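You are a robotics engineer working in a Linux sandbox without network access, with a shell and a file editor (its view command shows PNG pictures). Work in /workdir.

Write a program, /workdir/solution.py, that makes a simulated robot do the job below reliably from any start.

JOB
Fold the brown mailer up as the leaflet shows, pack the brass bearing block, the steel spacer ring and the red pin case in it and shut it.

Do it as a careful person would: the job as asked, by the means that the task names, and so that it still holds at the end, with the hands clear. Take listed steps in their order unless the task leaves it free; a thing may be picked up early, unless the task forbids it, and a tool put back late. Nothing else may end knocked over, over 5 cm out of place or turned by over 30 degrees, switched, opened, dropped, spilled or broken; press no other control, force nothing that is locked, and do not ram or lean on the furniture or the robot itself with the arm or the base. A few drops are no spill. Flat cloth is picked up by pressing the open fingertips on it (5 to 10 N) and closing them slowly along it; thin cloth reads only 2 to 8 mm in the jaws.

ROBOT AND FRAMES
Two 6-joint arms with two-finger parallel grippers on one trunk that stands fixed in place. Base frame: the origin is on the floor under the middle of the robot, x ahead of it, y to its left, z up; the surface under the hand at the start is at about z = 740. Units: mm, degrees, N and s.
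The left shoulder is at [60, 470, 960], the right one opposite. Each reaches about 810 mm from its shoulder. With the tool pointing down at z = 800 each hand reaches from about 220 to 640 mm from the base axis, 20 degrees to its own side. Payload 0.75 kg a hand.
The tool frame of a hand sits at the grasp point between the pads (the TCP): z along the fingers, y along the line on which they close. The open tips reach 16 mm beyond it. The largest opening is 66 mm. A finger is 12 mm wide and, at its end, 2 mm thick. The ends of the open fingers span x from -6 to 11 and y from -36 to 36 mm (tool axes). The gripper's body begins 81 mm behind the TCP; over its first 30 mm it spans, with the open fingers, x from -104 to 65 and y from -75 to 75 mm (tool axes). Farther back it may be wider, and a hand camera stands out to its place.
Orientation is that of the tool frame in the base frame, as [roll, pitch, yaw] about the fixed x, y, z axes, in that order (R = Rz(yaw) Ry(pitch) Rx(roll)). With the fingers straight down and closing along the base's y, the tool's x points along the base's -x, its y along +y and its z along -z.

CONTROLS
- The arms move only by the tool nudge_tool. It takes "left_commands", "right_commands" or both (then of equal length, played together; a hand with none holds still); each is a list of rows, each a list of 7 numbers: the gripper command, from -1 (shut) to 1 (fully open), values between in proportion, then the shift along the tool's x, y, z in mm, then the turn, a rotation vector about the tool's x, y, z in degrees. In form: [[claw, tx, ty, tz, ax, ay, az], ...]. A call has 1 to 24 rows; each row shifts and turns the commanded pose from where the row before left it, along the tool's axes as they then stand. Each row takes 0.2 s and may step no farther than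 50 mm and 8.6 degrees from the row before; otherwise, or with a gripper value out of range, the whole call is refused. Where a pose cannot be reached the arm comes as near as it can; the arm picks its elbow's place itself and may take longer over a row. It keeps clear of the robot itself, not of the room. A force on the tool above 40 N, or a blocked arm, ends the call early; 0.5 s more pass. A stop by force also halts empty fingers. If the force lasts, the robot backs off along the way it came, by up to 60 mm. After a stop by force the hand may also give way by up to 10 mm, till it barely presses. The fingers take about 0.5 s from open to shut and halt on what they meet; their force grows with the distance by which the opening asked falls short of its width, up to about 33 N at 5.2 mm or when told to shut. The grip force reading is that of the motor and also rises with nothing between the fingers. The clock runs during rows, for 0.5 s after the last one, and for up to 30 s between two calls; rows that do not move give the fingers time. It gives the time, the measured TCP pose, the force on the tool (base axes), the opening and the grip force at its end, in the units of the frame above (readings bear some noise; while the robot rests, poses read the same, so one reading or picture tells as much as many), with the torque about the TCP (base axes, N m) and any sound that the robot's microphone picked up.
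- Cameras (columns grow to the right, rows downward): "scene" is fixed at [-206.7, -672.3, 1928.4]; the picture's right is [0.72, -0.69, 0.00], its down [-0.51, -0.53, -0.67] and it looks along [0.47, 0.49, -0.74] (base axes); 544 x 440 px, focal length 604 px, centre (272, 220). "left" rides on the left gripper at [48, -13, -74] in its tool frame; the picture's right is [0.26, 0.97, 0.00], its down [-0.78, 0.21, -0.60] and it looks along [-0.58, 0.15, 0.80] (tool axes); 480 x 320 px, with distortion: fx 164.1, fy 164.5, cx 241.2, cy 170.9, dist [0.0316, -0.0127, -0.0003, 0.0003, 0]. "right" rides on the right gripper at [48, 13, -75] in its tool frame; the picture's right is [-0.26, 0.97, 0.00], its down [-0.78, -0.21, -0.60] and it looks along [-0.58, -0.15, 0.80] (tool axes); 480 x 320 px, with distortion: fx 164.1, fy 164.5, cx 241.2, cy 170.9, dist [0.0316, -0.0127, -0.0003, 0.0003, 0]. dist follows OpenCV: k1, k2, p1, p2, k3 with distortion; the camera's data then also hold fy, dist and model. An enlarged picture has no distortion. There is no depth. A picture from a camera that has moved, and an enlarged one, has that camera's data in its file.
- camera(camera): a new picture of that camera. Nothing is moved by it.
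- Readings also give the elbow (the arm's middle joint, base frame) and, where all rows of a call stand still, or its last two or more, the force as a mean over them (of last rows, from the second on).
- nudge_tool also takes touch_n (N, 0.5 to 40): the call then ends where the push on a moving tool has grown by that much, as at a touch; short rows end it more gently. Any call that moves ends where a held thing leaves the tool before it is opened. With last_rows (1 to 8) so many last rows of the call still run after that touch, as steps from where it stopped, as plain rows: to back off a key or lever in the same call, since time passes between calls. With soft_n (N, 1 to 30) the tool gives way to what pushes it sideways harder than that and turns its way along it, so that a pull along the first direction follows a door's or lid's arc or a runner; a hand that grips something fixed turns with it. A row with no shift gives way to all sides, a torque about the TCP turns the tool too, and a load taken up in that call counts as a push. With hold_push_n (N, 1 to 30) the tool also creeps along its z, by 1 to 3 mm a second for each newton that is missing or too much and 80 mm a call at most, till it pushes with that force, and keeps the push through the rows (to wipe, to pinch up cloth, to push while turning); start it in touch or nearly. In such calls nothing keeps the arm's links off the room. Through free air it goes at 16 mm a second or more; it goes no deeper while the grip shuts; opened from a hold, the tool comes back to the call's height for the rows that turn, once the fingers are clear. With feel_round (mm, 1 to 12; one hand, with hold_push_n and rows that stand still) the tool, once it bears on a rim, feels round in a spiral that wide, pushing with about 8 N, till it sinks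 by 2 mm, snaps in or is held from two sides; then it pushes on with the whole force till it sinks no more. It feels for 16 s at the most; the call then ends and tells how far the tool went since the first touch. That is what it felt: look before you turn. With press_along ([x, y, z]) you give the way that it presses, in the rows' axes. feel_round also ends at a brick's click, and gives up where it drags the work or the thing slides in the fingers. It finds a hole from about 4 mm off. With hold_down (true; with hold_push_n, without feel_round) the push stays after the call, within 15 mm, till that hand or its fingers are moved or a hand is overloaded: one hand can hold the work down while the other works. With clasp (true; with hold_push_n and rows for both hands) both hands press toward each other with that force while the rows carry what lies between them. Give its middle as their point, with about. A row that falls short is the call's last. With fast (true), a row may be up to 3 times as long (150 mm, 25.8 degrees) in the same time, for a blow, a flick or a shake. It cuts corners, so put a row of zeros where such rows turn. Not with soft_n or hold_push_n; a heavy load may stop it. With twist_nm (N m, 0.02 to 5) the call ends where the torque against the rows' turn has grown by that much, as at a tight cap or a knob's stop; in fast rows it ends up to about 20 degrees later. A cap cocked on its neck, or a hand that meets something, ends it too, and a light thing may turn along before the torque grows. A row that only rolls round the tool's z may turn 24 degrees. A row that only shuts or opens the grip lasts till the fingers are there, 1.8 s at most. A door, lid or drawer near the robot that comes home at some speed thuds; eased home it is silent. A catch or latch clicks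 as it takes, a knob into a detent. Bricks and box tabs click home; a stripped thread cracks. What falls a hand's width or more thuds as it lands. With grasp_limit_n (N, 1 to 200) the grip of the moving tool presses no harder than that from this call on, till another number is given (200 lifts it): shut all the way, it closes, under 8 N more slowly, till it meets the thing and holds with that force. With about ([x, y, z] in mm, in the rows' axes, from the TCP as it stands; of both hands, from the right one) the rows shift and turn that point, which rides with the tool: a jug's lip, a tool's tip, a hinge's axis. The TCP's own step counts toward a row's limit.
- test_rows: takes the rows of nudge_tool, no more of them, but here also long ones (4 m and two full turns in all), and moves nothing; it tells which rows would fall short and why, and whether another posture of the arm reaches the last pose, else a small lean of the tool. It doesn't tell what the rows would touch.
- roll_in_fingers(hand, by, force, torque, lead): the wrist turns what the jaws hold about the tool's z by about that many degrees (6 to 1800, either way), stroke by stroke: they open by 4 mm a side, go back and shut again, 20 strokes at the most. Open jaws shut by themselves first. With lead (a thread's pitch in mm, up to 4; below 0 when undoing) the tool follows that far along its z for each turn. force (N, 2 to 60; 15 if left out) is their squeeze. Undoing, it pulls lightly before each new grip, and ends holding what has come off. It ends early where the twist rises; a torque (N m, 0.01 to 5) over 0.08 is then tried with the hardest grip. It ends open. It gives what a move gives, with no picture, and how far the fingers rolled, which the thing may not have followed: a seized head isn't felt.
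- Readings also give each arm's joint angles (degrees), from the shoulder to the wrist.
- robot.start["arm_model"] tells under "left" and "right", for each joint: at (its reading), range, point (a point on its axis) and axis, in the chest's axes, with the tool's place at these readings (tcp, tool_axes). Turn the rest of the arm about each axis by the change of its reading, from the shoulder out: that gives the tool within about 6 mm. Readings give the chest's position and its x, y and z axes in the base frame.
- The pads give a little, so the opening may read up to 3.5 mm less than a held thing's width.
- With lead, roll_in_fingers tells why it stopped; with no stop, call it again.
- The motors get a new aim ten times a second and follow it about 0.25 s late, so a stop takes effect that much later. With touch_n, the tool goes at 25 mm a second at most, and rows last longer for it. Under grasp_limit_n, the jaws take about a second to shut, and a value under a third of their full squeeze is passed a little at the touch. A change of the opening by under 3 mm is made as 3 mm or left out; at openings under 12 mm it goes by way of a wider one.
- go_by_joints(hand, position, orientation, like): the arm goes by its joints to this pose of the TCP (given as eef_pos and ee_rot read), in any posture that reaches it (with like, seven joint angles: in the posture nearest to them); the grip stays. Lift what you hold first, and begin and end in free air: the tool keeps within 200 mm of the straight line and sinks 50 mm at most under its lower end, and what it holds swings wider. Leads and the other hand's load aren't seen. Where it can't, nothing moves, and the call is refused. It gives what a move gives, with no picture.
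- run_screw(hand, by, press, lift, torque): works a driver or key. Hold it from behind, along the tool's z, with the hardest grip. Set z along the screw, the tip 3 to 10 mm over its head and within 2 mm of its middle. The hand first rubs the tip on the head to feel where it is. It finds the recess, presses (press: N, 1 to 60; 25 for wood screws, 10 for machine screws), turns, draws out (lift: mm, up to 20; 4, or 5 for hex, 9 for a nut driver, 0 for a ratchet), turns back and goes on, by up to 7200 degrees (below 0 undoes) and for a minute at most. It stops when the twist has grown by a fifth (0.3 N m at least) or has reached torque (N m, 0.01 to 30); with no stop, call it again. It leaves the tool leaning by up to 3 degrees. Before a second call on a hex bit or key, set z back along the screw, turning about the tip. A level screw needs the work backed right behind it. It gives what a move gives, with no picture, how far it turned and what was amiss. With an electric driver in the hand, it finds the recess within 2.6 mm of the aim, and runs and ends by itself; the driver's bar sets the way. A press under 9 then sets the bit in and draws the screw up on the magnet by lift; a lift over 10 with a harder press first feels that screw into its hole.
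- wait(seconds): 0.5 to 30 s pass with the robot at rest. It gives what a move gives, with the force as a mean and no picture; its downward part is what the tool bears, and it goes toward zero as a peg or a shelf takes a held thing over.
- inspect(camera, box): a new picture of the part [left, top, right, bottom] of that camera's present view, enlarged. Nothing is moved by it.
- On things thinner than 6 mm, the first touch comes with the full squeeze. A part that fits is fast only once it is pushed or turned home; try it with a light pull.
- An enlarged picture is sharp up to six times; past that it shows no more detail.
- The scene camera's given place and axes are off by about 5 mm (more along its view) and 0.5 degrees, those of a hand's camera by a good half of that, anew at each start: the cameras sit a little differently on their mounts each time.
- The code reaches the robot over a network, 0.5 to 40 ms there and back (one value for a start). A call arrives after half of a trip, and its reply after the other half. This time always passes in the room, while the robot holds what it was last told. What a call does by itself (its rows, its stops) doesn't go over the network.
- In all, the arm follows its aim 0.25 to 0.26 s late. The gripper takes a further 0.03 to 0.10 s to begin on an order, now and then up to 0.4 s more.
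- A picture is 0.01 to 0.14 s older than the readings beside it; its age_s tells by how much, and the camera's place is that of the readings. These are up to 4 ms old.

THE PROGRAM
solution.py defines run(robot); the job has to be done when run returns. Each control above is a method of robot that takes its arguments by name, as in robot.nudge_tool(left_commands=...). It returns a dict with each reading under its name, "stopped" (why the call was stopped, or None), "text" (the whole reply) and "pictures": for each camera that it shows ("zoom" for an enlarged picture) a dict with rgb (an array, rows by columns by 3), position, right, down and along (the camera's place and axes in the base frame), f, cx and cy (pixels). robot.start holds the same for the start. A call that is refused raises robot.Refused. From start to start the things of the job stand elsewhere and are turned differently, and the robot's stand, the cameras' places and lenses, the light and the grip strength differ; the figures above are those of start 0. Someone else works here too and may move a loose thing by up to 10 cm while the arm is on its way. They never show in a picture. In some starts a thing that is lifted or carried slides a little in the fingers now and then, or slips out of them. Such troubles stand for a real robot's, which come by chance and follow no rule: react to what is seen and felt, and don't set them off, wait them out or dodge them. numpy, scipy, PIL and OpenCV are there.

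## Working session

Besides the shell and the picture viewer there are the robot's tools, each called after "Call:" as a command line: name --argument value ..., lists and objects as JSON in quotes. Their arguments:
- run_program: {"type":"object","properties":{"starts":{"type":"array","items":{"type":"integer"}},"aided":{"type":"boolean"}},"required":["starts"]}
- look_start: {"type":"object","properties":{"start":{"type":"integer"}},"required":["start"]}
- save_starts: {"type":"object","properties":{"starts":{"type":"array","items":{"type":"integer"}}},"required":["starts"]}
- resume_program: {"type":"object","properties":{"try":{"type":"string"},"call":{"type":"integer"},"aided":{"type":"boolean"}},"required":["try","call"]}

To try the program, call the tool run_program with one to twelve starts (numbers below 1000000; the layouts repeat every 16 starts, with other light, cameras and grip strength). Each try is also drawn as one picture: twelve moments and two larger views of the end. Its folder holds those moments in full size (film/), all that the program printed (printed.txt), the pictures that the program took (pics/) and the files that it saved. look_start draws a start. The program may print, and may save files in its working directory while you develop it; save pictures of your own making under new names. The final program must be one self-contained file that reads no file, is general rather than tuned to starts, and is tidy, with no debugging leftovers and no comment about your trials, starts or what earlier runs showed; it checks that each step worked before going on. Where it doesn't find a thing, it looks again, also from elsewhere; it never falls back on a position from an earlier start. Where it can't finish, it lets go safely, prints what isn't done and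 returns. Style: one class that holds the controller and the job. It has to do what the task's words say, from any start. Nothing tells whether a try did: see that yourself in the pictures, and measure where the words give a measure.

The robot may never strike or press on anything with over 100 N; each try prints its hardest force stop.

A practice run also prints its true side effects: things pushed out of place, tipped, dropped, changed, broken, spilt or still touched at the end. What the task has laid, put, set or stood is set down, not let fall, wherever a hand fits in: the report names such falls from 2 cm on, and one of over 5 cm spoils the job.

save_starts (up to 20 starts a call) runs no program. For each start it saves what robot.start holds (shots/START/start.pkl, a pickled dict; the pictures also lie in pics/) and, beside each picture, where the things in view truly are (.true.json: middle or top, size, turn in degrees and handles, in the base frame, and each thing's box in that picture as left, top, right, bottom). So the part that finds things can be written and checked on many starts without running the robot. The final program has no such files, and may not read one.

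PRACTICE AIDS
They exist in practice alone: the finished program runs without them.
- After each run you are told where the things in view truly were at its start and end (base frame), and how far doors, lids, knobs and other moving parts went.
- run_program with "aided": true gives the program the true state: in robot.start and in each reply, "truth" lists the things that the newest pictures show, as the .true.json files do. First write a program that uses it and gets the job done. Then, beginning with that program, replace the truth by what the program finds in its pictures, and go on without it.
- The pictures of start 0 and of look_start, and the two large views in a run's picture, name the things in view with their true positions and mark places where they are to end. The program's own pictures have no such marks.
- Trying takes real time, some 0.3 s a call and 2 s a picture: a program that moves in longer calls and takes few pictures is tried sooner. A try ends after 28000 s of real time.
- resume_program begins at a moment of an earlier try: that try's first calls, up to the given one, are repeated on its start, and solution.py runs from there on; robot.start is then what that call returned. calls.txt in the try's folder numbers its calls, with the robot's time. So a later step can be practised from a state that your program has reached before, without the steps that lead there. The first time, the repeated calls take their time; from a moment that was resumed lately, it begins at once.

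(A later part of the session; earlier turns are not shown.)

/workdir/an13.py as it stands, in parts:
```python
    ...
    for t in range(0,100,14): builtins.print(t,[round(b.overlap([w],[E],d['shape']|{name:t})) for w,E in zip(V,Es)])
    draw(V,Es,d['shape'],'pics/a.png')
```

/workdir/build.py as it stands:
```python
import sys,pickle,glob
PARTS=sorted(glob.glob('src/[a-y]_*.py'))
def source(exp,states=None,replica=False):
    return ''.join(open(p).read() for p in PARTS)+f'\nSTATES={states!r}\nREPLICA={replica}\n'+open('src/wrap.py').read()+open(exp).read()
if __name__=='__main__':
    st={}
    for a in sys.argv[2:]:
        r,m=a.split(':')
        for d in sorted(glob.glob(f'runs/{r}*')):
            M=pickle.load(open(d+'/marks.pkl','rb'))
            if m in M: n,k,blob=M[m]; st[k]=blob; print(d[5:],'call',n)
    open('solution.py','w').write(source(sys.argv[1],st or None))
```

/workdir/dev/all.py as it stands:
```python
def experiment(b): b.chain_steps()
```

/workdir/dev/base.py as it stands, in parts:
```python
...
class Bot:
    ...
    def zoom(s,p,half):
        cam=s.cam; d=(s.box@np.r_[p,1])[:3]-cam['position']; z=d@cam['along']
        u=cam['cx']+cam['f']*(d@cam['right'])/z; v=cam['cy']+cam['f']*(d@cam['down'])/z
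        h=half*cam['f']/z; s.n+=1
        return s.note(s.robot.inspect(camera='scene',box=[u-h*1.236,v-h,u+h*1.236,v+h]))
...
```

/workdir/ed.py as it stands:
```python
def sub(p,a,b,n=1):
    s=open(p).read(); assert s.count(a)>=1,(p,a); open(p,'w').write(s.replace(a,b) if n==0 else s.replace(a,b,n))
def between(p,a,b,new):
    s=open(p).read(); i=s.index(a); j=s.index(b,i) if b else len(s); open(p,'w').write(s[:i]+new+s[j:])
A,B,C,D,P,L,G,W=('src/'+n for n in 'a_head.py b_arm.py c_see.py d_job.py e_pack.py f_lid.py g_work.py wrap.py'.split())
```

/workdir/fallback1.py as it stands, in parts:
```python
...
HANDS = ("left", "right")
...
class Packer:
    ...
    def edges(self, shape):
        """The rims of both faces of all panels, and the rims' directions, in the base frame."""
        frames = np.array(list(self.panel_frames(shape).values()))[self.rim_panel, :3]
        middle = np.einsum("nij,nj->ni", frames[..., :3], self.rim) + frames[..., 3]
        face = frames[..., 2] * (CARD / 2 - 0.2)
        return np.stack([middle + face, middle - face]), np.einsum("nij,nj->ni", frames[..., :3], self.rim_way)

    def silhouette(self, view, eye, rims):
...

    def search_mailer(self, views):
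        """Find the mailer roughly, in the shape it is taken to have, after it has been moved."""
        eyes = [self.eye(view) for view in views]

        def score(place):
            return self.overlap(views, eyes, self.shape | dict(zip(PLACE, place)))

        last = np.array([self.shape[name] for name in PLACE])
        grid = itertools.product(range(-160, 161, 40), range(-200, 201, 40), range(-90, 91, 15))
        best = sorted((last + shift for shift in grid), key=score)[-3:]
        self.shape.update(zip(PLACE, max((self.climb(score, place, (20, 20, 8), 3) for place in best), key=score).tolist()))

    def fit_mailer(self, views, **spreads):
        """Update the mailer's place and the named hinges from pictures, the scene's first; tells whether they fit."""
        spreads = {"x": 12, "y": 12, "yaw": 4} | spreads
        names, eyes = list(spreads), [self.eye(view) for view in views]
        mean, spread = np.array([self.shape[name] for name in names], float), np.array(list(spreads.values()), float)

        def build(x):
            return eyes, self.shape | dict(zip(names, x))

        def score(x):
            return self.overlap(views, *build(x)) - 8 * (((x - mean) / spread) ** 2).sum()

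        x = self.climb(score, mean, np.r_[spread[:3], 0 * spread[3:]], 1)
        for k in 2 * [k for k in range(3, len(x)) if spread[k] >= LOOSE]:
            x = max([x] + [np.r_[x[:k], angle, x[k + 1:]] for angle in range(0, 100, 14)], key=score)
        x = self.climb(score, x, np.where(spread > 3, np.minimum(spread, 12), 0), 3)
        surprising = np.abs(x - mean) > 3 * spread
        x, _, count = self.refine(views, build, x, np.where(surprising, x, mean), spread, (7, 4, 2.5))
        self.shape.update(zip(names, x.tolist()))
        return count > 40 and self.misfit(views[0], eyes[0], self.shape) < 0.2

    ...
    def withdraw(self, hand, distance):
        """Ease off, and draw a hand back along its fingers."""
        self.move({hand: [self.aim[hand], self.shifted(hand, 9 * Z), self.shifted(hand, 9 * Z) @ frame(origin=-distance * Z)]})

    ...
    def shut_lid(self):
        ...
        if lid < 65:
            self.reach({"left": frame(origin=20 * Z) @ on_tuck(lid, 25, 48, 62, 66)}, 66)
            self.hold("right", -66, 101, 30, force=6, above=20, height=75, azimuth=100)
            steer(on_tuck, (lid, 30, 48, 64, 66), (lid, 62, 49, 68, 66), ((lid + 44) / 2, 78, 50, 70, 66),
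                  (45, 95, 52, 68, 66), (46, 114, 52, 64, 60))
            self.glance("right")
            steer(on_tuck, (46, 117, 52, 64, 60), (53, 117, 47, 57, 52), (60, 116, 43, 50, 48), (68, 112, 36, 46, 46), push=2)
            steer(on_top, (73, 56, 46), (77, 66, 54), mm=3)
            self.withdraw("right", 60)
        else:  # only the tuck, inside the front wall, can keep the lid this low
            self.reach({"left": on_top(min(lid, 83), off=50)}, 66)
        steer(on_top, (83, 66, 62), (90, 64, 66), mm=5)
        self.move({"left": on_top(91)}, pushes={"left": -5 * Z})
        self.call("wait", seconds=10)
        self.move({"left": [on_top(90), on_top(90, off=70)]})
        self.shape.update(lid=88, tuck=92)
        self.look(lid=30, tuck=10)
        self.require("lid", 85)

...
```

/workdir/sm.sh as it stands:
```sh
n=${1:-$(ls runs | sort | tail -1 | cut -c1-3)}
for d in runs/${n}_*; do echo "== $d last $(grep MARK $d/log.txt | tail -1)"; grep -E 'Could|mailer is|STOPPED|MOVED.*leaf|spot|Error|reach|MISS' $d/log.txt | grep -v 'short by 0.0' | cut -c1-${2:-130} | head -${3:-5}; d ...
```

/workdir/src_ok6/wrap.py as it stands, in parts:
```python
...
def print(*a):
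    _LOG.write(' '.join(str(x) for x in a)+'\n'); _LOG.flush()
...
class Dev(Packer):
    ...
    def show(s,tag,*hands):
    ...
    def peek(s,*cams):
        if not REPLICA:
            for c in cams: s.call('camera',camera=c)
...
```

View /workdir/runs/062_start103/film.png

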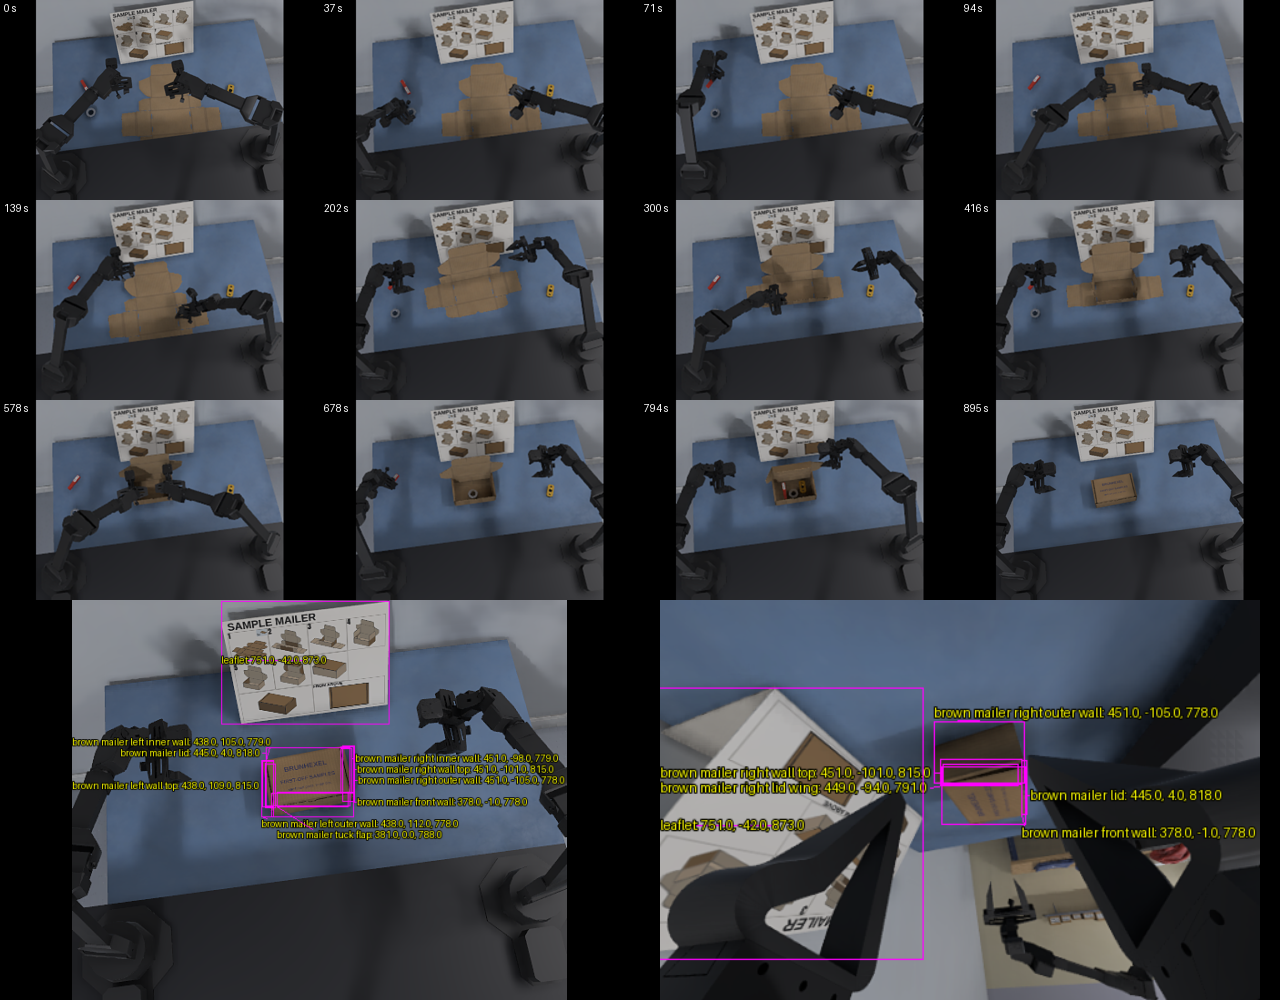

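```bash
cd /workdir; ls runs/062_start103/pics | grep zoom.png | tail -7; ls runs/062_start103/film; cat sheet.py; python3 - <<'EOF'
import cv2,glob,numpy as np
fs=sorted(glob.glob('runs/062_start103/pics/*zoom.png'))[-6:]
ims=[]
for f in fs:
    im=cv2.imread(f); h,w=im.shape[:2]; c=im[int(h*.27):int(h*.75),int(w*.27):int(w*.73)]; c=cv2.resize(c,(440,370)); c=np.clip(c*1.6,0,255).astype(np.uint8); cv2.putText(c,f[-12:-9],(5,20),0,.7,(255,255,255),2); ims.append(c)
cv2.imwrite('pics/a.png',np.vstack([np.hstack(ims[:3]),np.hstack(ims[3:])]))
EOF
```

```text
422_zoom.png
525_zoom.png
541_zoom.png
558_zoom.png
574_zoom.png
587_zoom.png
603_zoom.png
00_0s.png
01_37s.png
02_71s.png
03_94s.png
04_139s.png
05_202s.png
06_300s.png
07_416s.png
08_578s.png
09_678s.png
10_794s.png
11_895s.png
import sys
from PIL import Image
out=sys.argv[1]; cols=int(sys.argv[2]); fs=sys.argv[3:]
ims=[Image.open(f).convert('RGB') for f in fs]
W=max(i.size[0] for i in ims);H=max(i.size[1] for i in ims)
rows=(len(ims)+cols-1)//cols
S=Image.new('RGB',(W*cols,H*rows))
for k,i in enumerate(ims): S.paste(i,((k%cols)*W,(k//cols)*H))
S.save(out)
```

View /workdir/pics/a.png

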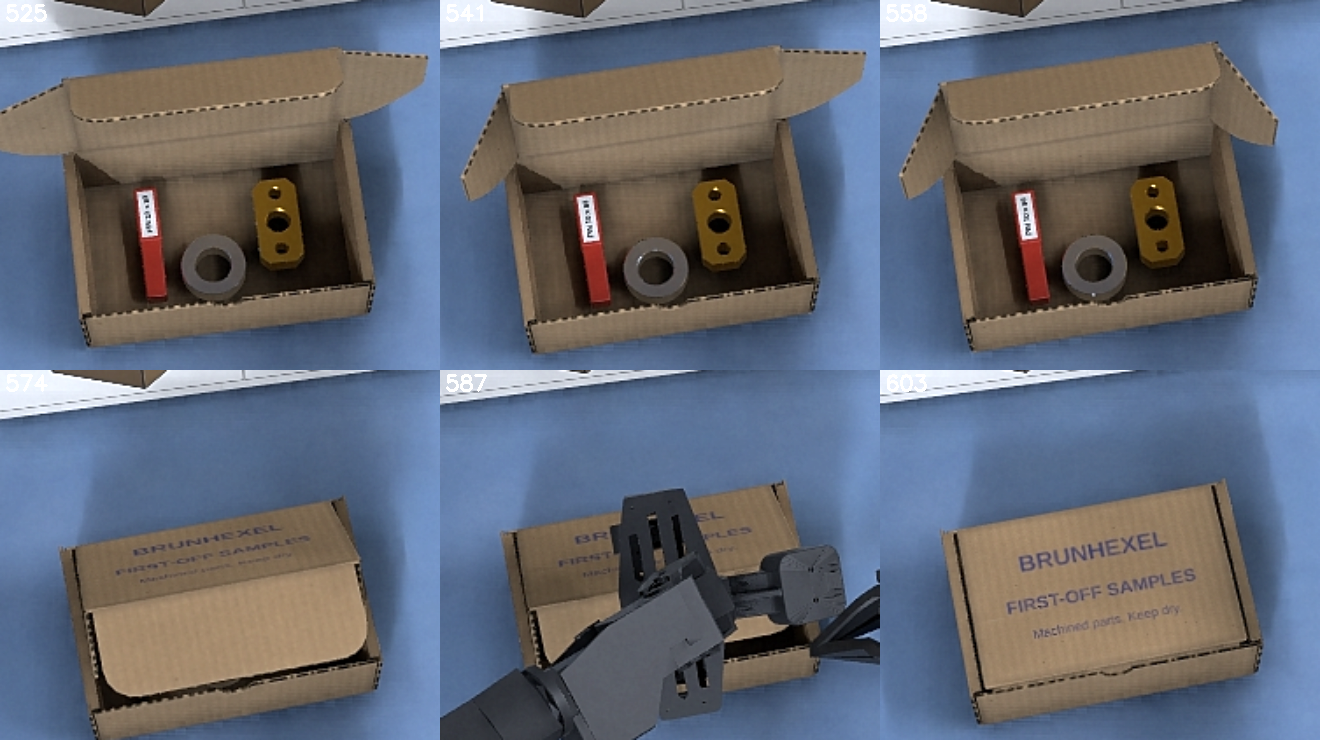

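```bash
cd /workdir; python3 - <<'EOF'
import cv2,glob,numpy as np
d='runs/062_start109/pics/'
ims=[]
for f in ('546_zoom','547_left','548_right'):
    im=cv2.imread(d+f+'.png'); print(im.shape); ims.append(cv2.resize(im,(int(im.shape[1]*340/im.shape[0]),340)))
cv2.imwrite('pics/a.png',np.hstack(ims))
EOF
cat runs/062_start109/pics/546_zoom.json | head -c 600
```

```text
(440, 544, 3)
(320, 480, 3)
(320, 480, 3)
{"position": [7.0, 7.2, 1747.4], "right": [0.1086, -0.9941, 0.0], "down": [-0.9183, -0.1003, -0.3829], "along": [0.3807, 0.0416, -0.9238], "f": 803.2, "cx": 227.5, "cy": 286.1, "age_s": 0.025}
```

View /workdir/pics/a.png

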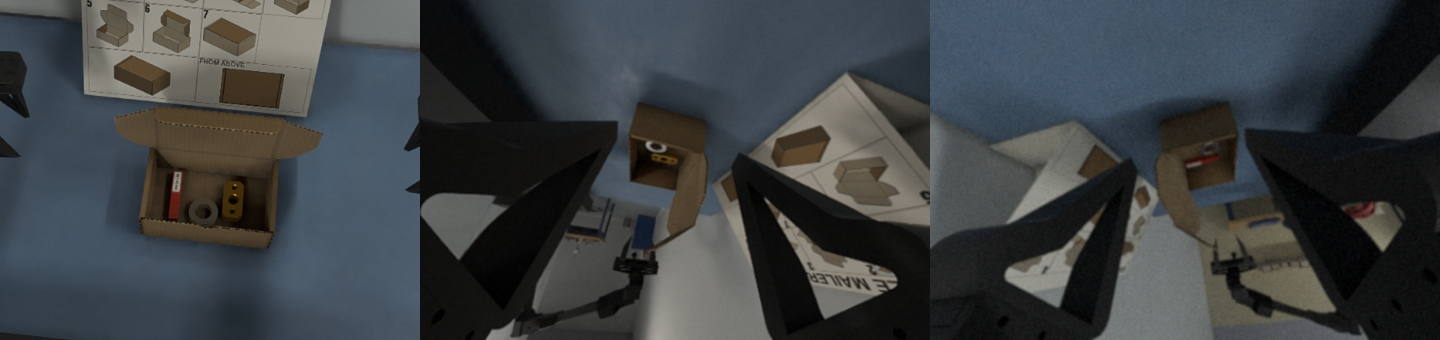

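```bash
cd /workdir; cat > /tmp/e1.py <<'EOF'
from ed import *
sub(C,'''    def search_mailer(self, views):''','''    def ignore_strays(self, view, eye):
        """Take the vote from patches of the card's colour that do not touch the mailer, such as the leaflet's drawings."""
        card = view["vote"] > 0
        patches = cv2.connectedComponents(card.astype(np.uint8))[1]
        mailer = self.silhouette(view, eye, self.edges(self.shape)[0]) > 0
        view["vote"][card & ~np.isin(patches, patches[mailer])] = 0

    def search_mailer(self, views):''')
sub(C,'''        mean, spread = np.array([self.shape[name] for name in names], float), np.array(list(spreads.values()), float)
''','''        mean, spread = np.array([self.shape[name] for name in names], float), np.array(list(spreads.values()), float)
        for view, eye in zip(views, eyes):
            self.ignore_strays(view, eye)
''')
sub(L,'''            self.withdraw("right", 60)
''','''            self.withdraw("right", 60)
            self.peek('scene'); self.show('off', *HANDS)
''')
sub(L,'''        self.shape.update(lid=88, tuck=92)
''','''        self.peek('scene'); self.show('up', *HANDS)
        self.shape.update(lid=88, tuck=92)
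''')
EOF
PYTHONPATH=. python3 /tmp/e1.py; python3 build.py dev/all.py
```

```text
(no output)
```

Call:
run_program --starts '[100,103,109,111,7,19]' --aided true

```text
start 100: the program ran to its end; ended at 913 s after 617 calls; force stops 0; side effects: none; picture: runs/063_start100/film.png
truly, at the start (base frame, mm): brown mailer middle [270.0, 2.0, 741.0], turned -77.0 degrees; brass bearing block middle [349.0, -355.0, 748.0], turned 102.0 degrees; brown mailer inside top [274.0, 3.0, 743.0], turned -77.0 degrees; steel spacer ring middle [420.0, 278.0, 748.0], turned -100.0 degrees; red pin case middle [428.0, 399.0, 749.0], turned 162.0 degrees; brown mailer left lid wing middle [441.0, 170.0, 741.0], turned to 0.0 degrees (shut 90.0, open 0.0); brown mailer right outer wall middle [303.0, -139.0, 741.0], turned to -0.0 degrees (shut 90.0, open 0.0); brown mailer right wall top middle [313.0, -178.0, 741.0], turned to 0.0 degrees (shut 90.0, open 0.0); brown mailer right front ear middle [202.0, -153.0, 741.0], turned to -0.0 degrees (shut 90.0, open 0.0); brown mailer left back ear middle [337.0, 157.0, 741.0], turned to 0.0 degrees (shut 90.0, open 0.0); brown mailer front wall middle [170.0, -22.0, 741.0], turned to 0.0 degrees (shut 90.0, open 0.0); brown mailer right back ear middle [400.0, -106.0, 741.0], turned to 0.0 degrees (shut 90.0, open 0.0); brown mailer back wall middle [370.0, 26.0, 741.0], turned to -0.0 degrees (shut 90.0, open 0.0); brown mailer right inner wall middle [322.0, -216.0, 741.0], turned to 0.0 degrees (shut 90.0, open 0.0); brown mailer left inner wall middle [218.0, 220.0, 741.0], turned to 0.0 degrees (shut 90.0, open 0.0); brown mailer left wall top middle [227.0, 182.0, 741.0], turned to 0.0 degrees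 (shut 90.0, open 0.0)
truly, at the end (base frame, mm): brown mailer left wall top middle [441.0, 114.0, 815.0], turned to 88.4 degrees (shut 90.0, open 0.0); brown mailer right wall top middle [442.0, -97.0, 815.0], turned to 89.6 degrees (shut 90.0, open 0.0); brown mailer left outer wall middle [441.0, 117.0, 778.0], turned to 89.6 degrees (shut 90.0, open 0.0); brown mailer left lid wing middle [441.0, 106.0, 785.0], turned to 89.2 degrees (shut 90.0, open 0.0); brown mailer left inner wall middle [441.0, 110.0, 779.0], turned to 91.0 degrees (shut 90.0, open 0.0); brown mailer right outer wall middle [442.0, -100.0, 778.0], turned to 89.6 degrees (shut 90.0, open 0.0); brown mailer right lid wing middle [443.0, -89.0, 785.0], turned to 89.2 degrees (shut 90.0, open 0.0); brown mailer right inner wall middle [442.0, -93.0, 779.0], turned to 89.8 degrees (shut 90.0, open 0.0); brown mailer lid middle [442.0, 8.0, 812.0], turned to 91.0 degrees (shut 90.0, open 0.0); brown mailer back wall middle [507.0, 9.0, 778.0], turned to 91.0 degrees (shut 90.0, open 0.0); brown mailer tuck flap middle [378.0, 8.0, 777.0], turned to 88.7 degrees (shut 90.0, open 0.0); brown mailer front wall middle [375.0, 8.0, 778.0], turned to 89.3 degrees (shut 90.0, open 0.0); leaflet middle [750.0, -31.0, 873.0], turned -91.0 degrees
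truly, parts that move: brown mailer left lid wing turns from 90 (shut) to 0 (open) degrees: 0 at the start, 0 to 113.5 on the way, 89.2 at the end; brown mailer right outer wall turns from 90 (shut) to 0 (open) degrees: -0 at the start, -0 to 90.4 on the way, 89.6 at the end; brown mailer right wall top turns from 90 (shut) to 0 (open) degrees: 0 at the start, -0.1 to 98.1 on the way, 89.6 at the end; brown mailer right front ear turns from 90 (shut) to 0 (open) degrees: -0 at the start, -14 to 137.8 on the way, 89.6 at the end; brown mailer left back ear turns from 90 (shut) to 0 (open) degrees: 0 at the start, -9.4 to 131.7 on the way, 89.6 at the end; brown mailer front wall turns from 90 (shut) to 0 (open) degrees: 0 at the start, 0 to 141.8 on the way, 89.3 at the end; brown mailer right back ear turns from 90 (shut) to 0 (open) degrees: 0 at the start, -1.2 to 133 on the way, 89.6 at the end; brown mailer back wall turns from 90 (shut) to 0 (open) degrees: -0 at the start, -0 to 140.5 on the way, 91 at the end

start 103: the program ran to its end; ended at 936 s after 632 calls; force stops 0; side effects: none; picture: runs/063_start103/film.png
truly, at the start (base frame, mm): brown mailer middle [273.0, -67.0, 741.0], turned -94.0 degrees; brass bearing block middle [398.0, -409.0, 748.0], turned -21.0 degrees; brown mailer inside top [277.0, -67.0, 743.0], turned -94.0 degrees; steel spacer ring middle [375.0, 348.0, 748.0], turned 83.0 degrees; red pin case middle [524.0, 370.0, 749.0], turned -155.0 degrees; brown mailer back wall middle [376.0, -73.0, 741.0], turned to -0.0 degrees (shut 90.0, open 0.0); brown mailer left inner wall middle [287.0, 157.0, 741.0], turned to 0.0 degrees (shut 90.0, open 0.0); brown mailer right back ear middle [365.0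, -208.0, 741.0], turned to 0.0 degrees (shut 90.0, open 0.0); brown mailer left wall top middle [285.0, 118.0, 741.0], turned to 0.0 degrees (shut 90.0, open 0.0); brown mailer left back ear middle [383.0, 61.0, 741.0], turned to 0.0 degrees (shut 90.0, open 0.0); brown mailer right outer wall middle [263.0, -211.0, 741.0], turned to -0.0 degrees (shut 90.0, open 0.0); brown mailer left outer wall middle [282.0, 78.0, 741.0], turned to 0.0 degrees (shut 90.0, open 0.0); brown mailer lid middle [477.0, -80.0, 741.0], turned to -0.0 degrees (shut 90.0, open 0.0); brown mailer right wall top middle [261.0, -251.0, 741.0], turned to 0.0 degrees (shut 90.0, open 0.0); brown mailer right lid wing middle [469.0, -204.0, 741.0], turned to 0.0 degrees (shut 90.0, open 0.0); brown mailer left lid wing middle [485.0, 44.0, 741.0], turned to 0.0 degrees (shut 90.0, open 0.0)
truly, at the end (base frame, mm): brown mailer left wall top middle [447.0, 101.0, 815.0], turned to 83.7 degrees (shut 90.0, open 0.0); brown mailer right wall top middle [453.0, -109.0, 814.0], turned to 92.8 degrees (shut 90.0, open 0.0); brown mailer left outer wall middle [447.0, 104.0, 778.0], turned to 89.7 degrees (shut 90.0, open 0.0); brown mailer left lid wing middle [448.0, 93.0, 785.0], turned to 89.2 degrees (shut 90.0, open 0.0); brown mailer right outer wall middle [453.0, -113.0, 778.0], turned to 89.6 degrees (shut 90.0, open 0.0); brown mailer left inner wall middle [448.0, 97.0, 779.0], turned to 95.7 degrees (shut 90.0, open 0.0); brown mailer right lid wing middle [453.0, -101.0, 785.0], turned to 89.2 degrees (shut 90.0, open 0.0); brown mailer right inner wall middle [452.0, -106.0, 778.0], turned to 86.7 degrees (shut 90.0, open 0.0); brown mailer lid middle [450.0, -4.0, 812.0], turned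 to 91.0 degrees (shut 90.0, open 0.0); brown mailer back wall middle [516.0, -3.0, 778.0], turned to 91.0 degrees (shut 90.0, open 0.0); brown mailer tuck flap middle [386.0, -6.0, 777.0], turned to 88.7 degrees (shut 90.0, open 0.0); brown mailer front wall middle [383.0, -6.0, 778.0], turned to 89.3 degrees (shut 90.0, open 0.0); leaflet middle [750.0, -41.0, 873.0], turned -89.0 degrees
truly, parts that move: brown mailer back wall turns from 90 (shut) to 0 (open) degrees: -0 at the start, -0 to 139.7 on the way, 91 at the end; brown mailer left inner wall turns from 90 (shut) to 0 (open) degrees: 0 at the start, 0 to 113.1 on the way, 95.7 at the end; brown mailer right back ear turns from 90 (shut) to 0 (open) degrees: 0 at the start, -1 to 134.7 on the way, 89.6 at the end; brown mailer left wall top turns from 90 (shut) to 0 (open) degrees: 0 at the start, 0 to 98 on the way, 83.7 at the end; brown mailer left back ear turns from 90 (shut) to 0 (open) degrees: 0 at the start, -7.6 to 134.9 on the way, 89.6 at the end; brown mailer right outer wall turns from 90 (shut) to 0 (open) degrees: -0 at the start, -0 to 90.4 on the way, 89.6 at the end; brown mailer left outer wall turns from 90 (shut) to 0 (open) degrees: 0 at the start, 0 to 90.4 on the way, 89.7 at the end; brown mailer lid turns from 90 (shut) to 0 (open) degrees: -0 at the start, -2.1 to 91 on the way, 91 at the end

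start 109: the program ran to its end; ended at 939 s after 632 calls; force stops 0; side effects: none; picture: runs/063_start109/film.png
truly, at the start (base frame, mm): brown mailer middle [296.0, 87.0, 741.0], turned -106.0 degrees; brass bearing block middle [647.0, -284.0, 748.0], turned 22.0 degrees; brown mailer inside top [300.0, 86.0, 743.0], turned -106.0 degrees; steel spacer ring middle [267.0, 323.0, 748.0], turned -50.0 degrees; red pin case middle [517.0, 284.0, 749.0], turned 82.0 degrees; brown mailer left inner wall middle [357.0, 303.0, 741.0], turned to 0.0 degrees (shut 90.0, open 0.0); brown mailer right outer wall middle [257.0, -52.0, 741.0], turned to -0.0 degrees (shut 90.0, open 0.0); brown mailer right wall top middle [247.0, -91.0, 741.0], turned to 0.0 degrees (shut 90.0, open 0.0); brown mailer left wall top middle [346.0, 266.0, 741.0], turned to 0.0 degrees (shut 90.0, open 0.0); brown mailer right back ear middle [358.0, -70.0, 741.0], turned to 0.0 degrees (shut 90.0, open 0.0); brown mailer right inner wall middle [236.0, -128.0, 741.0], turned to 0.0 degrees (shut 90.0, open 0.0); brown mailer right front ear middle [162.0, -15.0, 741.0], turned to -0.0 degrees (shut 90.0, open 0.0); brown mailer left outer wall middle [335.0, 227.0, 741.0], turned to 0.0 degrees (shut 90.0, open 0.0); brown mailer back wall middle [396.0, 60.0, 741.0], turned to -0.0 degrees (shut 90.0, open 0.0); brown mailer left back ear middle [431.0, 190.0, 741.0], turned to 0.0 degrees (shut 90.0, open 0.0); brown mailer right lid wing middle [461.0, -88.0, 741.0], turned to 0.0 degrees (shut 90.0, open 0.0)
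truly, at the end (base frame, mm): brown mailer right wall top middle [444.0, -105.0, 815.0], turned to 84.5 degrees (shut 90.0, open 0.0); brown mailer left wall top middle [450.0, 105.0, 815.0], turned to 87.7 degrees (shut 90.0, open 0.0); brown mailer left outer wall middle [450.0, 109.0, 778.0], turned to 89.6 degrees (shut 90.0, open 0.0); brown mailer right outer wall middle [444.0, -108.0, 778.0], turned to 89.7 degrees (shut 90.0, open 0.0); brown mailer left lid wing middle [450.0, 98.0, 785.0], turned to 89.2 degrees (shut 90.0, open 0.0); brown mailer right lid wing middle [445.0, -97.0, 785.0], turned to 89.2 degrees (shut 90.0, open 0.0); brown mailer left inner wall middle [450.0, 102.0, 779.0], turned to 91.8 degrees (shut 90.0, open 0.0); brown mailer right inner wall middle [444.0, -101.0, 779.0], turned to 94.9 degrees (shut 90.0, open 0.0); brown mailer lid middle [447.0, 0.0, 812.0], turned to 91.0 degrees (shut 90.0, open 0.0); brown mailer back wall middle [513.0, -1.0, 778.0], turned to 91.0 degrees (shut 90.0, open 0.0); brown mailer front wall middle [380.0, 2.0, 778.0], turned to 89.3 degrees (shut 90.0, open 0.0); brown mailer tuck flap middle [383.0, 2.0, 777.0], turned to 88.7 degrees (shut 90.0, open 0.0); leaflet middle [750.0, 43.0, 873.0], turned -91.0 degrees
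truly, parts that move: brown mailer left inner wall turns from 90 (shut) to 0 (open) degrees: 0 at the start, 0 to 119 on the way, 91.8 at the end; brown mailer right outer wall turns from 90 (shut) to 0 (open) degrees: -0 at the start, -0 to 90.4 on the way, 89.7 at the end; brown mailer right wall top turns from 90 (shut) to 0 (open) degrees: 0 at the start, 0 to 99 on the way, 84.5 at the end; brown mailer left wall top turns from 90 (shut) to 0 (open) degrees: 0 at the start, 0 to 98.1 on the way, 87.7 at the end; brown mailer right back ear turns from 90 (shut) to 0 (open) degrees: 0 at the start, -1.1 to 134.9 on the way, 89.6 at the end; brown mailer right inner wall turns from 90 (shut) to 0 (open) degrees: 0 at the start, 0 to 113.9 on the way, 94.9 at the end; brown mailer right front ear turns from 90 (shut) to 0 (open) degrees: -0 at the start, -12.4 to 142.5 on the way, 89.6 at the end; brown mailer left outer wall turns from 90 (shut) to 0 (open) degrees: 0 at the start, 0 to 90.4 on the way, 89.6 at the end

start 111: the program ran to its end; ended at 961 s after 648 calls; force stops 0; side effects: none; picture: runs/063_start111/film.png
truly, at the start (base frame, mm): brown mailer middle [274.0, 1.0, 741.0], turned -114.0 degrees; brass bearing block middle [569.0, -214.0, 748.0], turned -145.0 degrees; brown mailer inside top [278.0, -1.0, 743.0], turned -114.0 degrees; steel spacer ring middle [520.0, 371.0, 748.0], turned -120.0 degrees; red pin case middle [541.0, 213.0, 749.0], turned -148.0 degrees; brown mailer left inner wall middle [366.0, 205.0, 741.0], turned to 0.0 degrees (shut 90.0, open 0.0); brown mailer left wall top middle [350.0, 170.0, 741.0], turned to 0.0 degrees (shut 90.0, open 0.0); brown mailer right outer wall middle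 [215.0, -131.0, 741.0], turned to -0.0 degrees (shut 90.0, open 0.0); brown mailer right back ear middle [312.0, -164.0, 741.0], turned to 0.0 degrees (shut 90.0, open 0.0); brown mailer left outer wall middle [334.0, 133.0, 741.0], turned to 0.0 degrees (shut 90.0, open 0.0); brown mailer back wall middle [369.0, -41.0, 741.0], turned to -0.0 degrees (shut 90.0, open 0.0); brown mailer right wall top middle [199.0, -168.0, 741.0], turned to 0.0 degrees (shut 90.0, open 0.0); brown mailer left front ear middle [237.0, 166.0, 741.0], turned to -0.0 degrees (shut 90.0, open 0.0); brown mailer right inner wall middle [183.0, -204.0, 741.0], turned to 0.0 degrees (shut 90.0, open 0.0); brown mailer left back ear middle [423.0, 82.0, 741.0], turned to 0.0 degrees (shut 90.0, open 0.0); brown mailer front wall middle [181.0, 43.0, 741.0], turned to 0.0 degrees (shut 90.0, open 0.0)
truly, at the end (base frame, mm): brown mailer left wall top middle [458.0, 101.0, 814.0], turned to 91.0 degrees (shut 90.0, open 0.0); brown mailer right wall top middle [452.0, -109.0, 815.0], turned to 81.8 degrees (shut 90.0, open 0.0); brown mailer left outer wall middle [458.0, 105.0, 778.0], turned to 89.6 degrees (shut 90.0, open 0.0); brown mailer left lid wing middle [458.0, 94.0, 785.0], turned to 89.2 degrees (shut 90.0, open 0.0); brown mailer right outer wall middle [452.0, -112.0, 778.0], turned to 89.7 degrees (shut 90.0, open 0.0); brown mailer left inner wall middle [458.0, 98.0, 778.0], turned to 88.4 degrees (shut 90.0, open 0.0); brown mailer right lid wing middle [452.0, -101.0, 785.0], turned to 89.2 degrees (shut 90.0, open 0.0); brown mailer right inner wall middle [452.0, -105.0, 779.0], turned to 97.6 degrees (shut 90.0, open 0.0); brown mailer lid middle [455.0, -4.0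, 812.0], turned to 91.0 degrees (shut 90.0, open 0.0); brown mailer front wall middle [388.0, -2.0, 778.0], turned to 89.3 degrees (shut 90.0, open 0.0); brown mailer tuck flap middle [391.0, -2.0, 777.0], turned to 88.7 degrees (shut 90.0, open 0.0); brown mailer back wall middle [521.0, -6.0, 778.0], turned to 91.0 degrees (shut 90.0, open 0.0); leaflet middle [749.0, 60.0, 873.0], turned -91.0 degrees
truly, parts that move: brown mailer left inner wall turns from 90 (shut) to 0 (open) degrees: 0 at the start, -0.1 to 119.3 on the way, 88.4 at the end; brown mailer left wall top turns from 90 (shut) to 0 (open) degrees: 0 at the start, 0 to 98.1 on the way, 91 at the end; brown mailer right outer wall turns from 90 (shut) to 0 (open) degrees: -0 at the start, -0 to 90.4 on the way, 89.7 at the end; brown mailer right back ear turns from 90 (shut) to 0 (open) degrees: 0 at the start, -1.6 to 132.9 on the way, 89.6 at the end; brown mailer left outer wall turns from 90 (shut) to 0 (open) degrees: 0 at the start, 0 to 90.4 on the way, 89.6 at the end; brown mailer back wall turns from 90 (shut) to 0 (open) degrees: -0 at the start, -0 to 140.3 on the way, 91 at the end; brown mailer right wall top turns from 90 (shut) to 0 (open) degrees: 0 at the start, -0.1 to 98.3 on the way, 81.8 at the end; brown mailer left front ear turns from 90 (shut) to 0 (open) degrees: -0 at the start, -20.4 to 138.9 on the way, 89.6 at the end

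start 7: the program ran to its end; ended at 896 s after 614 calls; force stops 0; side effects: none; picture: runs/063_start7/film.png
truly, at the start (base frame, mm): brown mailer middle [273.0, -67.0, 741.0], turned -94.0 degrees; brass bearing block middle [398.0, -409.0, 748.0], turned -21.0 degrees; brown mailer inside top [277.0, -67.0, 743.0], turned -94.0 degrees; steel spacer ring middle [375.0, 348.0, 748.0], turned 83.0 degrees; red pin case middle [524.0, 370.0, 749.0], turned -155.0 degrees; brown mailer left inner wall middle [287.0, 157.0, 741.0], turned to 0.0 degrees (shut 90.0, open 0.0); brown mailer left wall top middle [285.0, 118.0, 741.0], turned to 0.0 degrees (shut 90.0, open 0.0); brown mailer left outer wall middle [282.0, 78.0, 741.0], turned to 0.0 degrees (shut 90.0, open 0.0); brown mailer left back ear middle [383.0, 61.0, 741.0], turned to 0.0 degrees (shut 90.0, open 0.0); brown mailer back wall middle [376.0, -73.0, 741.0], turned to -0.0 degrees (shut 90.0, open 0.0); brown mailer front wall middle [170.0, -60.0, 741.0], turned to 0.0 degrees (shut 90.0, open 0.0); brown mailer left front ear middle [180.0, 75.0, 741.0], turned to -0.0 degrees (shut 90.0, open 0.0); brown mailer right outer wall middle [263.0, -211.0, 741.0], turned to -0.0 degrees (shut 90.0, open 0.0); brown mailer right back ear middle [365.0, -208.0, 741.0], turned to 0.0 degrees (shut 90.0, open 0.0); brown mailer left lid wing middle [485.0, 44.0, 741.0], turned to 0.0 degrees (shut 90.0, open 0.0); brown mailer right front ear middle [162.0, -195.0, 741.0], turned to -0.0 degrees (shut 90.0, open 0.0)
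truly, at the end (base frame, mm): brown mailer middle [446.0, 3.0, 741.0], turned -91.0 degrees; brown mailer left wall top middle [448.0, 108.0, 815.0], turned to 87.8 degrees (shut 90.0, open 0.0); brown mailer right wall top middle [445.0, -102.0, 814.0], turned to 92.9 degrees (shut 90.0, open 0.0); brown mailer left outer wall middle [448.0, 111.0, 778.0], turned to 89.6 degrees (shut 90.0, open 0.0); brown mailer left lid wing middle [448.0, 100.0, 785.0], turned to 89.2 degrees (shut 90.0, open 0.0); brown mailer left inner wall middle [448.0, 104.0, 779.0], turned to 91.6 degrees (shut 90.0, open 0.0); brown mailer right outer wall middle [445.0, -106.0, 778.0], turned to 89.6 degrees (shut 90.0, open 0.0); brown mailer right lid wing middle [445.0, -95.0, 785.0], turned to 89.2 degrees (shut 90.0, open 0.0); brown mailer right inner wall middle [445.0, -99.0, 778.0], turned to 86.5 degrees (shut 90.0, open 0.0); brown mailer lid middle [446.0, 3.0, 812.0], turned to 91.0 degrees (shut 90.0, open 0.0); brown mailer back wall middle [512.0, 2.0, 778.0], turned to 91.0 degrees (shut 90.0, open 0.0); brown mailer tuck flap middle [382.0, 4.0, 777.0], turned to 88.7 degrees (shut 90.0, open 0.0); brown mailer front wall middle [379.0, 4.0, 778.0], turned to 89.3 degrees (shut 90.0, open 0.0); leaflet middle [748.0, -40.0, 873.0], turned -88.0 degrees
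truly, parts that move: brown mailer left inner wall turns from 90 (shut) to 0 (open) degrees: 0 at the start, 0 to 110.6 on the way, 91.6 at the end; brown mailer left wall top turns from 90 (shut) to 0 (open) degrees: 0 at the start, 0 to 97.8 on the way, 87.8 at the end; brown mailer left outer wall turns from 90 (shut) to 0 (open) degrees: 0 at the start, 0 to 90.4 on the way, 89.6 at the end; brown mailer left back ear turns from 90 (shut) to 0 (open) degrees: 0 at the start, -9 to 134.4 on the way, 89.6 at the end; brown mailer back wall turns from 90 (shut) to 0 (open) degrees: -0 at the start, -0.3 to 140.4 on the way, 91 at the end; brown mailer front wall turns from 90 (shut) to 0 (open) degrees: 0 at the start, 0 to 142.9 on the way, 89.3 at the end; brown mailer left front ear turns from 90 (shut) to 0 (open) degrees: -0 at the start, -17.7 to 136.9 on the way, 89.6 at the end; brown mailer right outer wall turns from 90 (shut) to 0 (open) degrees: -0 at the start, -0 to 90.4 on the way, 89.6 at the end

start 19: the program ran to its end; ended at 950 s after 648 calls; force stops 0; side effects: none; picture: runs/063_start19/film.png
truly, at the start (base frame, mm): brown mailer middle [302.0, -67.0, 741.0], turned -84.0 degrees; brass bearing block middle [427.0, -286.0, 748.0], turned -148.0 degrees; brown mailer inside top [306.0, -67.0, 743.0], turned -84.0 degrees; steel spacer ring middle [440.0, 223.0, 748.0], turned -63.0 degrees; red pin case middle [658.0, 313.0, 749.0], turned 143.0 degrees; brown mailer right outer wall middle [317.0, -211.0, 741.0], turned to -0.0 degrees (shut 90.0, open 0.0); brown mailer left inner wall middle [278.0, 156.0, 741.0], turned to 0.0 degrees (shut 90.0, open 0.0); brown mailer left back ear middle [388.0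, 78.0, 741.0], turned to 0.0 degrees (shut 90.0, open 0.0); brown mailer right back ear middle [417.0, -190.0, 741.0], turned to 0.0 degrees (shut 90.0, open 0.0); brown mailer left wall top middle [282.0, 117.0, 741.0], turned to 0.0 degrees (shut 90.0, open 0.0); brown mailer right wall top middle [322.0, -251.0, 741.0], turned to 0.0 degrees (shut 90.0, open 0.0); brown mailer back wall middle [404.0, -56.0, 741.0], turned to -0.0 degrees (shut 90.0, open 0.0); brown mailer left outer wall middle [286.0, 77.0, 741.0], turned to 0.0 degrees (shut 90.0, open 0.0); brown mailer right front ear middle [215.0, -212.0, 741.0], turned to -0.0 degrees (shut 90.0, open 0.0); brown mailer front wall middle [200.0, -78.0, 741.0], turned to 0.0 degrees (shut 90.0, open 0.0); brown mailer right inner wall middle [326.0, -290.0, 741.0], turned to 0.0 degrees (shut 90.0, open 0.0)
truly, at the end (base frame, mm): brown mailer left wall top middle [452.0, 114.0, 815.0], turned to 88.9 degrees (shut 90.0, open 0.0); brown mailer right wall top middle [443.0, -96.0, 814.0], turned to 94.1 degrees (shut 90.0, open 0.0); brown mailer left outer wall middle [452.0, 118.0, 778.0], turned to 89.6 degrees (shut 90.0, open 0.0); brown mailer right outer wall middle [443.0, -99.0, 778.0], turned to 89.7 degrees (shut 90.0, open 0.0); brown mailer left lid wing middle [452.0, 106.0, 785.0], turned to 89.2 degrees (shut 90.0, open 0.0); brown mailer left inner wall middle [452.0, 111.0, 779.0], turned to 90.5 degrees (shut 90.0, open 0.0); brown mailer right lid wing middle [444.0, -88.0, 785.0], turned to 89.2 degrees (shut 90.0, open 0.0); brown mailer right inner wall middle [443.0, -92.0, 778.0], turned to 85.3 degrees (shut 90.0, open 0.0); brown mailer lid middle [448.0, 9.0, 812.0], turned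 to 91.0 degrees (shut 90.0, open 0.0); brown mailer back wall middle [513.0, 6.0, 778.0], turned to 91.0 degrees (shut 90.0, open 0.0); brown mailer front wall middle [381.0, 12.0, 778.0], turned to 89.3 degrees (shut 90.0, open 0.0); brown mailer tuck flap middle [384.0, 12.0, 777.0], turned to 88.7 degrees (shut 90.0, open 0.0); leaflet middle [744.0, -25.0, 873.0], turned -93.0 degrees
truly, parts that move: brown mailer right outer wall turns from 90 (shut) to 0 (open) degrees: -0 at the start, -0.2 to 90.4 on the way, 89.7 at the end; brown mailer left inner wall turns from 90 (shut) to 0 (open) degrees: 0 at the start, 0 to 110.3 on the way, 90.5 at the end; brown mailer left back ear turns from 90 (shut) to 0 (open) degrees: 0 at the start, -6.1 to 136 on the way, 89.6 at the end; brown mailer right back ear turns from 90 (shut) to 0 (open) degrees: 0 at the start, -0.9 to 137.2 on the way, 89.6 at the end; brown mailer left wall top turns from 90 (shut) to 0 (open) degrees: 0 at the start, 0 to 98 on the way, 88.9 at the end; brown mailer right wall top turns from 90 (shut) to 0 (open) degrees: 0 at the start, 0 to 97.1 on the way, 94.1 at the end; brown mailer back wall turns from 90 (shut) to 0 (open) degrees: -0 at the start, -0.1 to 94.6 on the way, 91 at the end; brown mailer left outer wall turns from 90 (shut) to 0 (open) degrees: 0 at the start, 0 to 90.4 on the way, 89.6 at the end
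```

```bash
cd /workdir; bash sm.sh 063 150 6; for s in 103 111; do echo "== $s"; awk '/MARK 17/{p=1} p' runs/063_start$s/log.txt | cut -c1-190; done
```

```text
== runs/063_start100 last MARK 19 616 t 912.7
   MOVED 575 leafl [743.0, -27.0, 873.0] [750.0, -31.0, 873.0] -91.0 0
The mailer is folded, packed and shut.
== runs/063_start103 last MARK 19 631 t 936.0
   MOVED 591 leafl [744.0, -38.0, 873.0] [750.0, -41.0, 873.0] -89.0 0
The mailer is folded, packed and shut.
== runs/063_start109 last MARK 19 631 t 938.9
The mailer is folded, packed and shut.
== runs/063_start111 last MARK 19 647 t 960.5
   MOVED 554 leafl [747.0, 61.0, 873.0] [749.0, 60.0, 873.0] -91.0 0
The mailer is folded, packed and shut.
== runs/063_start19 last MARK 19 647 t 950.3
   MOVED 606 leafl [742.0, -23.0, 873.0] [744.0, -25.0, 873.0] -93.0 0
The mailer is folded, packed and shut.
== runs/063_start7 last MARK 19 613 t 895.6
   MOVED 572 leafl [744.0, -38.0, 873.0] [748.0, -40.0, 873.0] -88.0 0
The mailer is folded, packed and shut.
== 103
MARK 17 573 t 855.9
579 wings     l[57 82 168] e[6.9 4.4 1.4] f[-9 7 3] g43 r[55 -85 168] e[5.1 -7.1 1.5] f[-7 -5 0] g43 box(3,-2,-0) lw119 rw113
581 down      l[-6 81 125] e[6.4 2.7 1.6] f[3 1 5] g43 r[-8 -82 126] e[4. -3.8 2.4] f[3 0 4] g43 box(2,-1,-0) lid40 lw117
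583 down      l[-34 92 101] e[3. -0.9 3.4] f[10 -4 -3] g43 r[-35 -93 100] e[2. -0.7 2.7] f[10 2 -3] g43 box(-10,-1,-0) lid62 lw89 rw89
   MOVED 591 leafl [744.0, -38.0, 873.0] [750.0, -41.0, 873.0] -89.0 0
592 fit 0.00 x 447(-3) y -2(+2) yaw 2(+1) lid 45(+3) tk 49(-2) lw 88(-0~6) rw 86(-2~3)
MARK 18 593 t 888.4
603 hold      r[-66 -99 74] e[-0.2 2.2 -0.3] f[3 2 10] g0 box(3,-2,-1) B91 lid42
605 tuck      l[-27  9 129] e[-7.5 -5.9 -0.6] f[-2 2 5] g59 r[-66 -99 74] e[-0.4 1.8 -0.9] f[2 2 12] g0 box(3,-2,-1) lid49 tk107
608 fit 0.00 x 447(-3) y -3(+1) yaw 2(+1)
610 tuck      l[-31 15 106] e[7.6 0.4 3.2] f[0 -3 5] g45 r[-66 -99 74] e[-0.1 1.8 -0.8] f[3 1 11] g0 box(3,-1,-1) lid58 tk121
613 tuck      l[-49 15 93] e[6.1 -0.1 3.8] f[-5 12 3] g55 r[-66 -99 74] e[-0.1 1.8 -0.8] f[2 2 12] g0 box(3,-1,-1) lid70 tk103
616 off       l[-49 15 92] e[5.8 -0.1 3.2] f[-4 11 4] g55 r[-74 -153 115] e[1.1 -0.7 1.1] f[7 4 -6] g0 box(3,-1,-1) 
618 tuck      l[-56 16 66] e[7. 1.2 2.9] f[2 -2 6] g66 r[-75 -153 115] e[-0. -0.8 1.4] f[6 4 -7] g0 box(3,-1,-1) lid85 tk95
621 press     l[-61 17 56] e[2.7 1.9 -4.7] f[1 0 7] g66 box(3,-1,-1) lid91 tk89
624 up        l[-62 14 130] e[1.8 -1.3 -2.1] f[0 1 -4] g66 r[-77 -153 115] e[-1.7 -1.1 1.8] f[3 2 -4] g0 box(3,-1,-1) 
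630 fit 0.00 x 445(-5) y -2(+2) yaw 2(+1) lid 89(-2) tk 86(-3)
MARK 19 631 t 936.0
The mailer is folded, packed and shut.
632 all       box(5,-2,-1) F89 B91 lid91 tk89 lfe90 lbe90 lw89 lO90 lT84 lI96 rfe90 rbe90 rw89 rO90 rT93 rI87
END ('steel', [-12.0, 4.0, 11.0], 0) ('brass', [20.0, -51.0, 11.0], 0) ('red p', [15.0, 53.0, 12.0], 0)
time 936.0
== 111
MARK 17 588 t 880.3
594 wings     l[51 84 171] e[4.7 5.6 4.7] f[-10  6  3] g43 r[51 -85 169] e[4.8 -7.3 3. ] f[-8 -6 4] g43 box(3,-1,1) lw115 rw111
596 down      l[-12 79 125] e[1.5 1.5 2.4] f[3 1 4] g43 r[-10 -84 127] e[3.9 -5.7 4.2] f[3 -1 5] g43 box(3,-1,1) lid42
   MOVED 597 brass [471.0, -47.0, 751.0] [458.0, -47.0, 751.0] 178.0 0
   MOVED 597 red p [475.0, 53.0, 752.0] [463.0, 54.0, 752.0] 179.0 0
598 down      l[-36 91 100] e[1.7 -1.8 3. ] f[10 -4 -2] g43 r[-36 -94 102] e[1.6 -1.5 5.3] f[9 4 -4] g43 box(-10,-2,-0) lid63 lw89 rw89
607 fit 0.00 x 451(-4) y -2(+2) yaw -2(+0) lid 44(+2) tk 46(-2) lw 87(-1~5) rw 85(-3~3)
MARK 18 608 t 912.6
619 hold      r[-69 -103  75] e[-2.5 -2.5 0.2] f[0 -1 11] g0 box(4,-2,-0) B91 lid42
621 tuck      l[-24 11 130] e[-5. -3.7 0.6] f[0 -1 5] g60 r[-68 -103  75] e[-2.3 -2.4 0.3] f[0 0 11] g0 box(4,-2,-0) lid49 tk107
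624 fit 0.00 x 452(-3) y -3(+1) yaw -2(+0)
626 tuck      l[-35 14 107] e[3.9 -0.5 4.2] f[2 -7 3] g46 r[-69 -103  75] e[-2.3 -2.4 0.3] f[0 0 11] g0 box(3,-1,-0) lid59 tk117
629 tuck      l[-52 14 92] e[3.5 -0.7 3.7] f[-4 9 4] g55 r[-69 -104  75] e[-2.5 -2.6 -0.5] f[-1 -1 12] g0 box(3,-1,-0) lid71 tk103
632 off       l[-52 15 92] e[3.5 -0.2 3.2] f[-4 8 3] g55 r[-76 -155 116] e[-0.2 -2.6 2.2] f[6 4 -6] g0 box(3,-1,-0) 
634 tuck      l[-59 15 66] e[4.8 0.2 3.2] f[3 -4 4] g66 r[-77 -156 116] e[-1.5 -3.5 1.9] f[5 4 -6] g0 box(3,-1,-0) lid85 tk94
637 press     l[-63 16 57] e[0.3 1.1 -4. ] f[3 -1 7] g66 box(3,-1,-0) lid91 tk89
640 up        l[-63 14 132] e[0. -1.1 0.7] f[1 1 -4] g65 r[-78 -156 117] e[-2.4 -3.9 2.5] f[3 2 -4] g0 box(3,-1,-0) 
646 fit 0.00 x 450(-5) y -2(+2) yaw -2(+0) lid 87(-4) tk 90(+2~9)
MARK 19 647 t 960.5
The mailer is folded, packed and shut.
648 all       box(5,-2,-0) F89 B91 lid91 tk89 lfe90 lbe90 lw89 lO90 lT91 lI88 rfe90 rbe90 rw89 rO90 rT82 rI98
END ('steel', [-13.0, 4.0, 11.0], 0) ('brass', [9.0, -44.0, 11.0], 0) ('red p', [11.0, 57.0, 12.0], 0)
time 960.5
```

```bash
cd /workdir; for s in 101 102 103 104 111; do tail -19 runs/062_start$s/calls.txt | awk '{printf "%s%.1f ", substr($4,1,1), $2-p; p=$2} END{print ""}'; done; grep -h "NEAR\|MOVED.*leaf" runs/063_start{100,103,7}/log.txt | cut -c1-140; grep -c STOPPED runs/063_start*/log.txt
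```

```text
n900.0 n0.8 n0.7 n4.6 i0.0 c0.1 n2.0 n2.2 n1.5 n1.7 n1.0 w10.5 n1.5 n2.1 n3.6 n0.7 i0.1 c0.0 c0.1 
n897.5 n1.0 n0.7 n4.7 i0.0 c0.0 n2.1 n2.1 n1.5 n1.8 n0.9 w10.5 n1.5 n2.0 n3.6 n0.7 i0.0 c0.1 c0.0 
n864.2 i0.1 c0.0 n2.2 n1.5 n2.6 n1.5 n1.7 n1.0 w10.5 n1.5 n2.1 g1.5 g1.8 n1.5 n0.8 i0.0 c0.0 c0.1 
n888.8 n0.9 n0.9 n4.2 i0.1 c0.0 n2.1 n2.1 n1.5 n1.8 n0.9 w10.5 n1.6 n2.1 n3.7 n0.7 i0.0 c0.1 c0.1 
n896.2 n0.9 n1.0 n4.6 i0.1 c0.0 n2.0 n2.7 n1.5 n1.7 n1.0 w10.5 n1.6 n1.9 n3.6 n0.8 i0.0 c0.0 c0.0 
   MOVED 575 leafl [743.0, -27.0, 873.0] [750.0, -31.0, 873.0] -91.0 0
   MOVED 591 leafl [744.0, -38.0, 873.0] [750.0, -41.0, 873.0] -89.0 0
   MOVED 572 leafl [744.0, -38.0, 873.0] [748.0, -40.0, 873.0] -88.0 0
runs/063_start100/log.txt:0
runs/063_start103/log.txt:0
runs/063_start109/log.txt:0
runs/063_start111/log.txt:0
runs/063_start19/log.txt:0
runs/063_start7/log.txt:0
```

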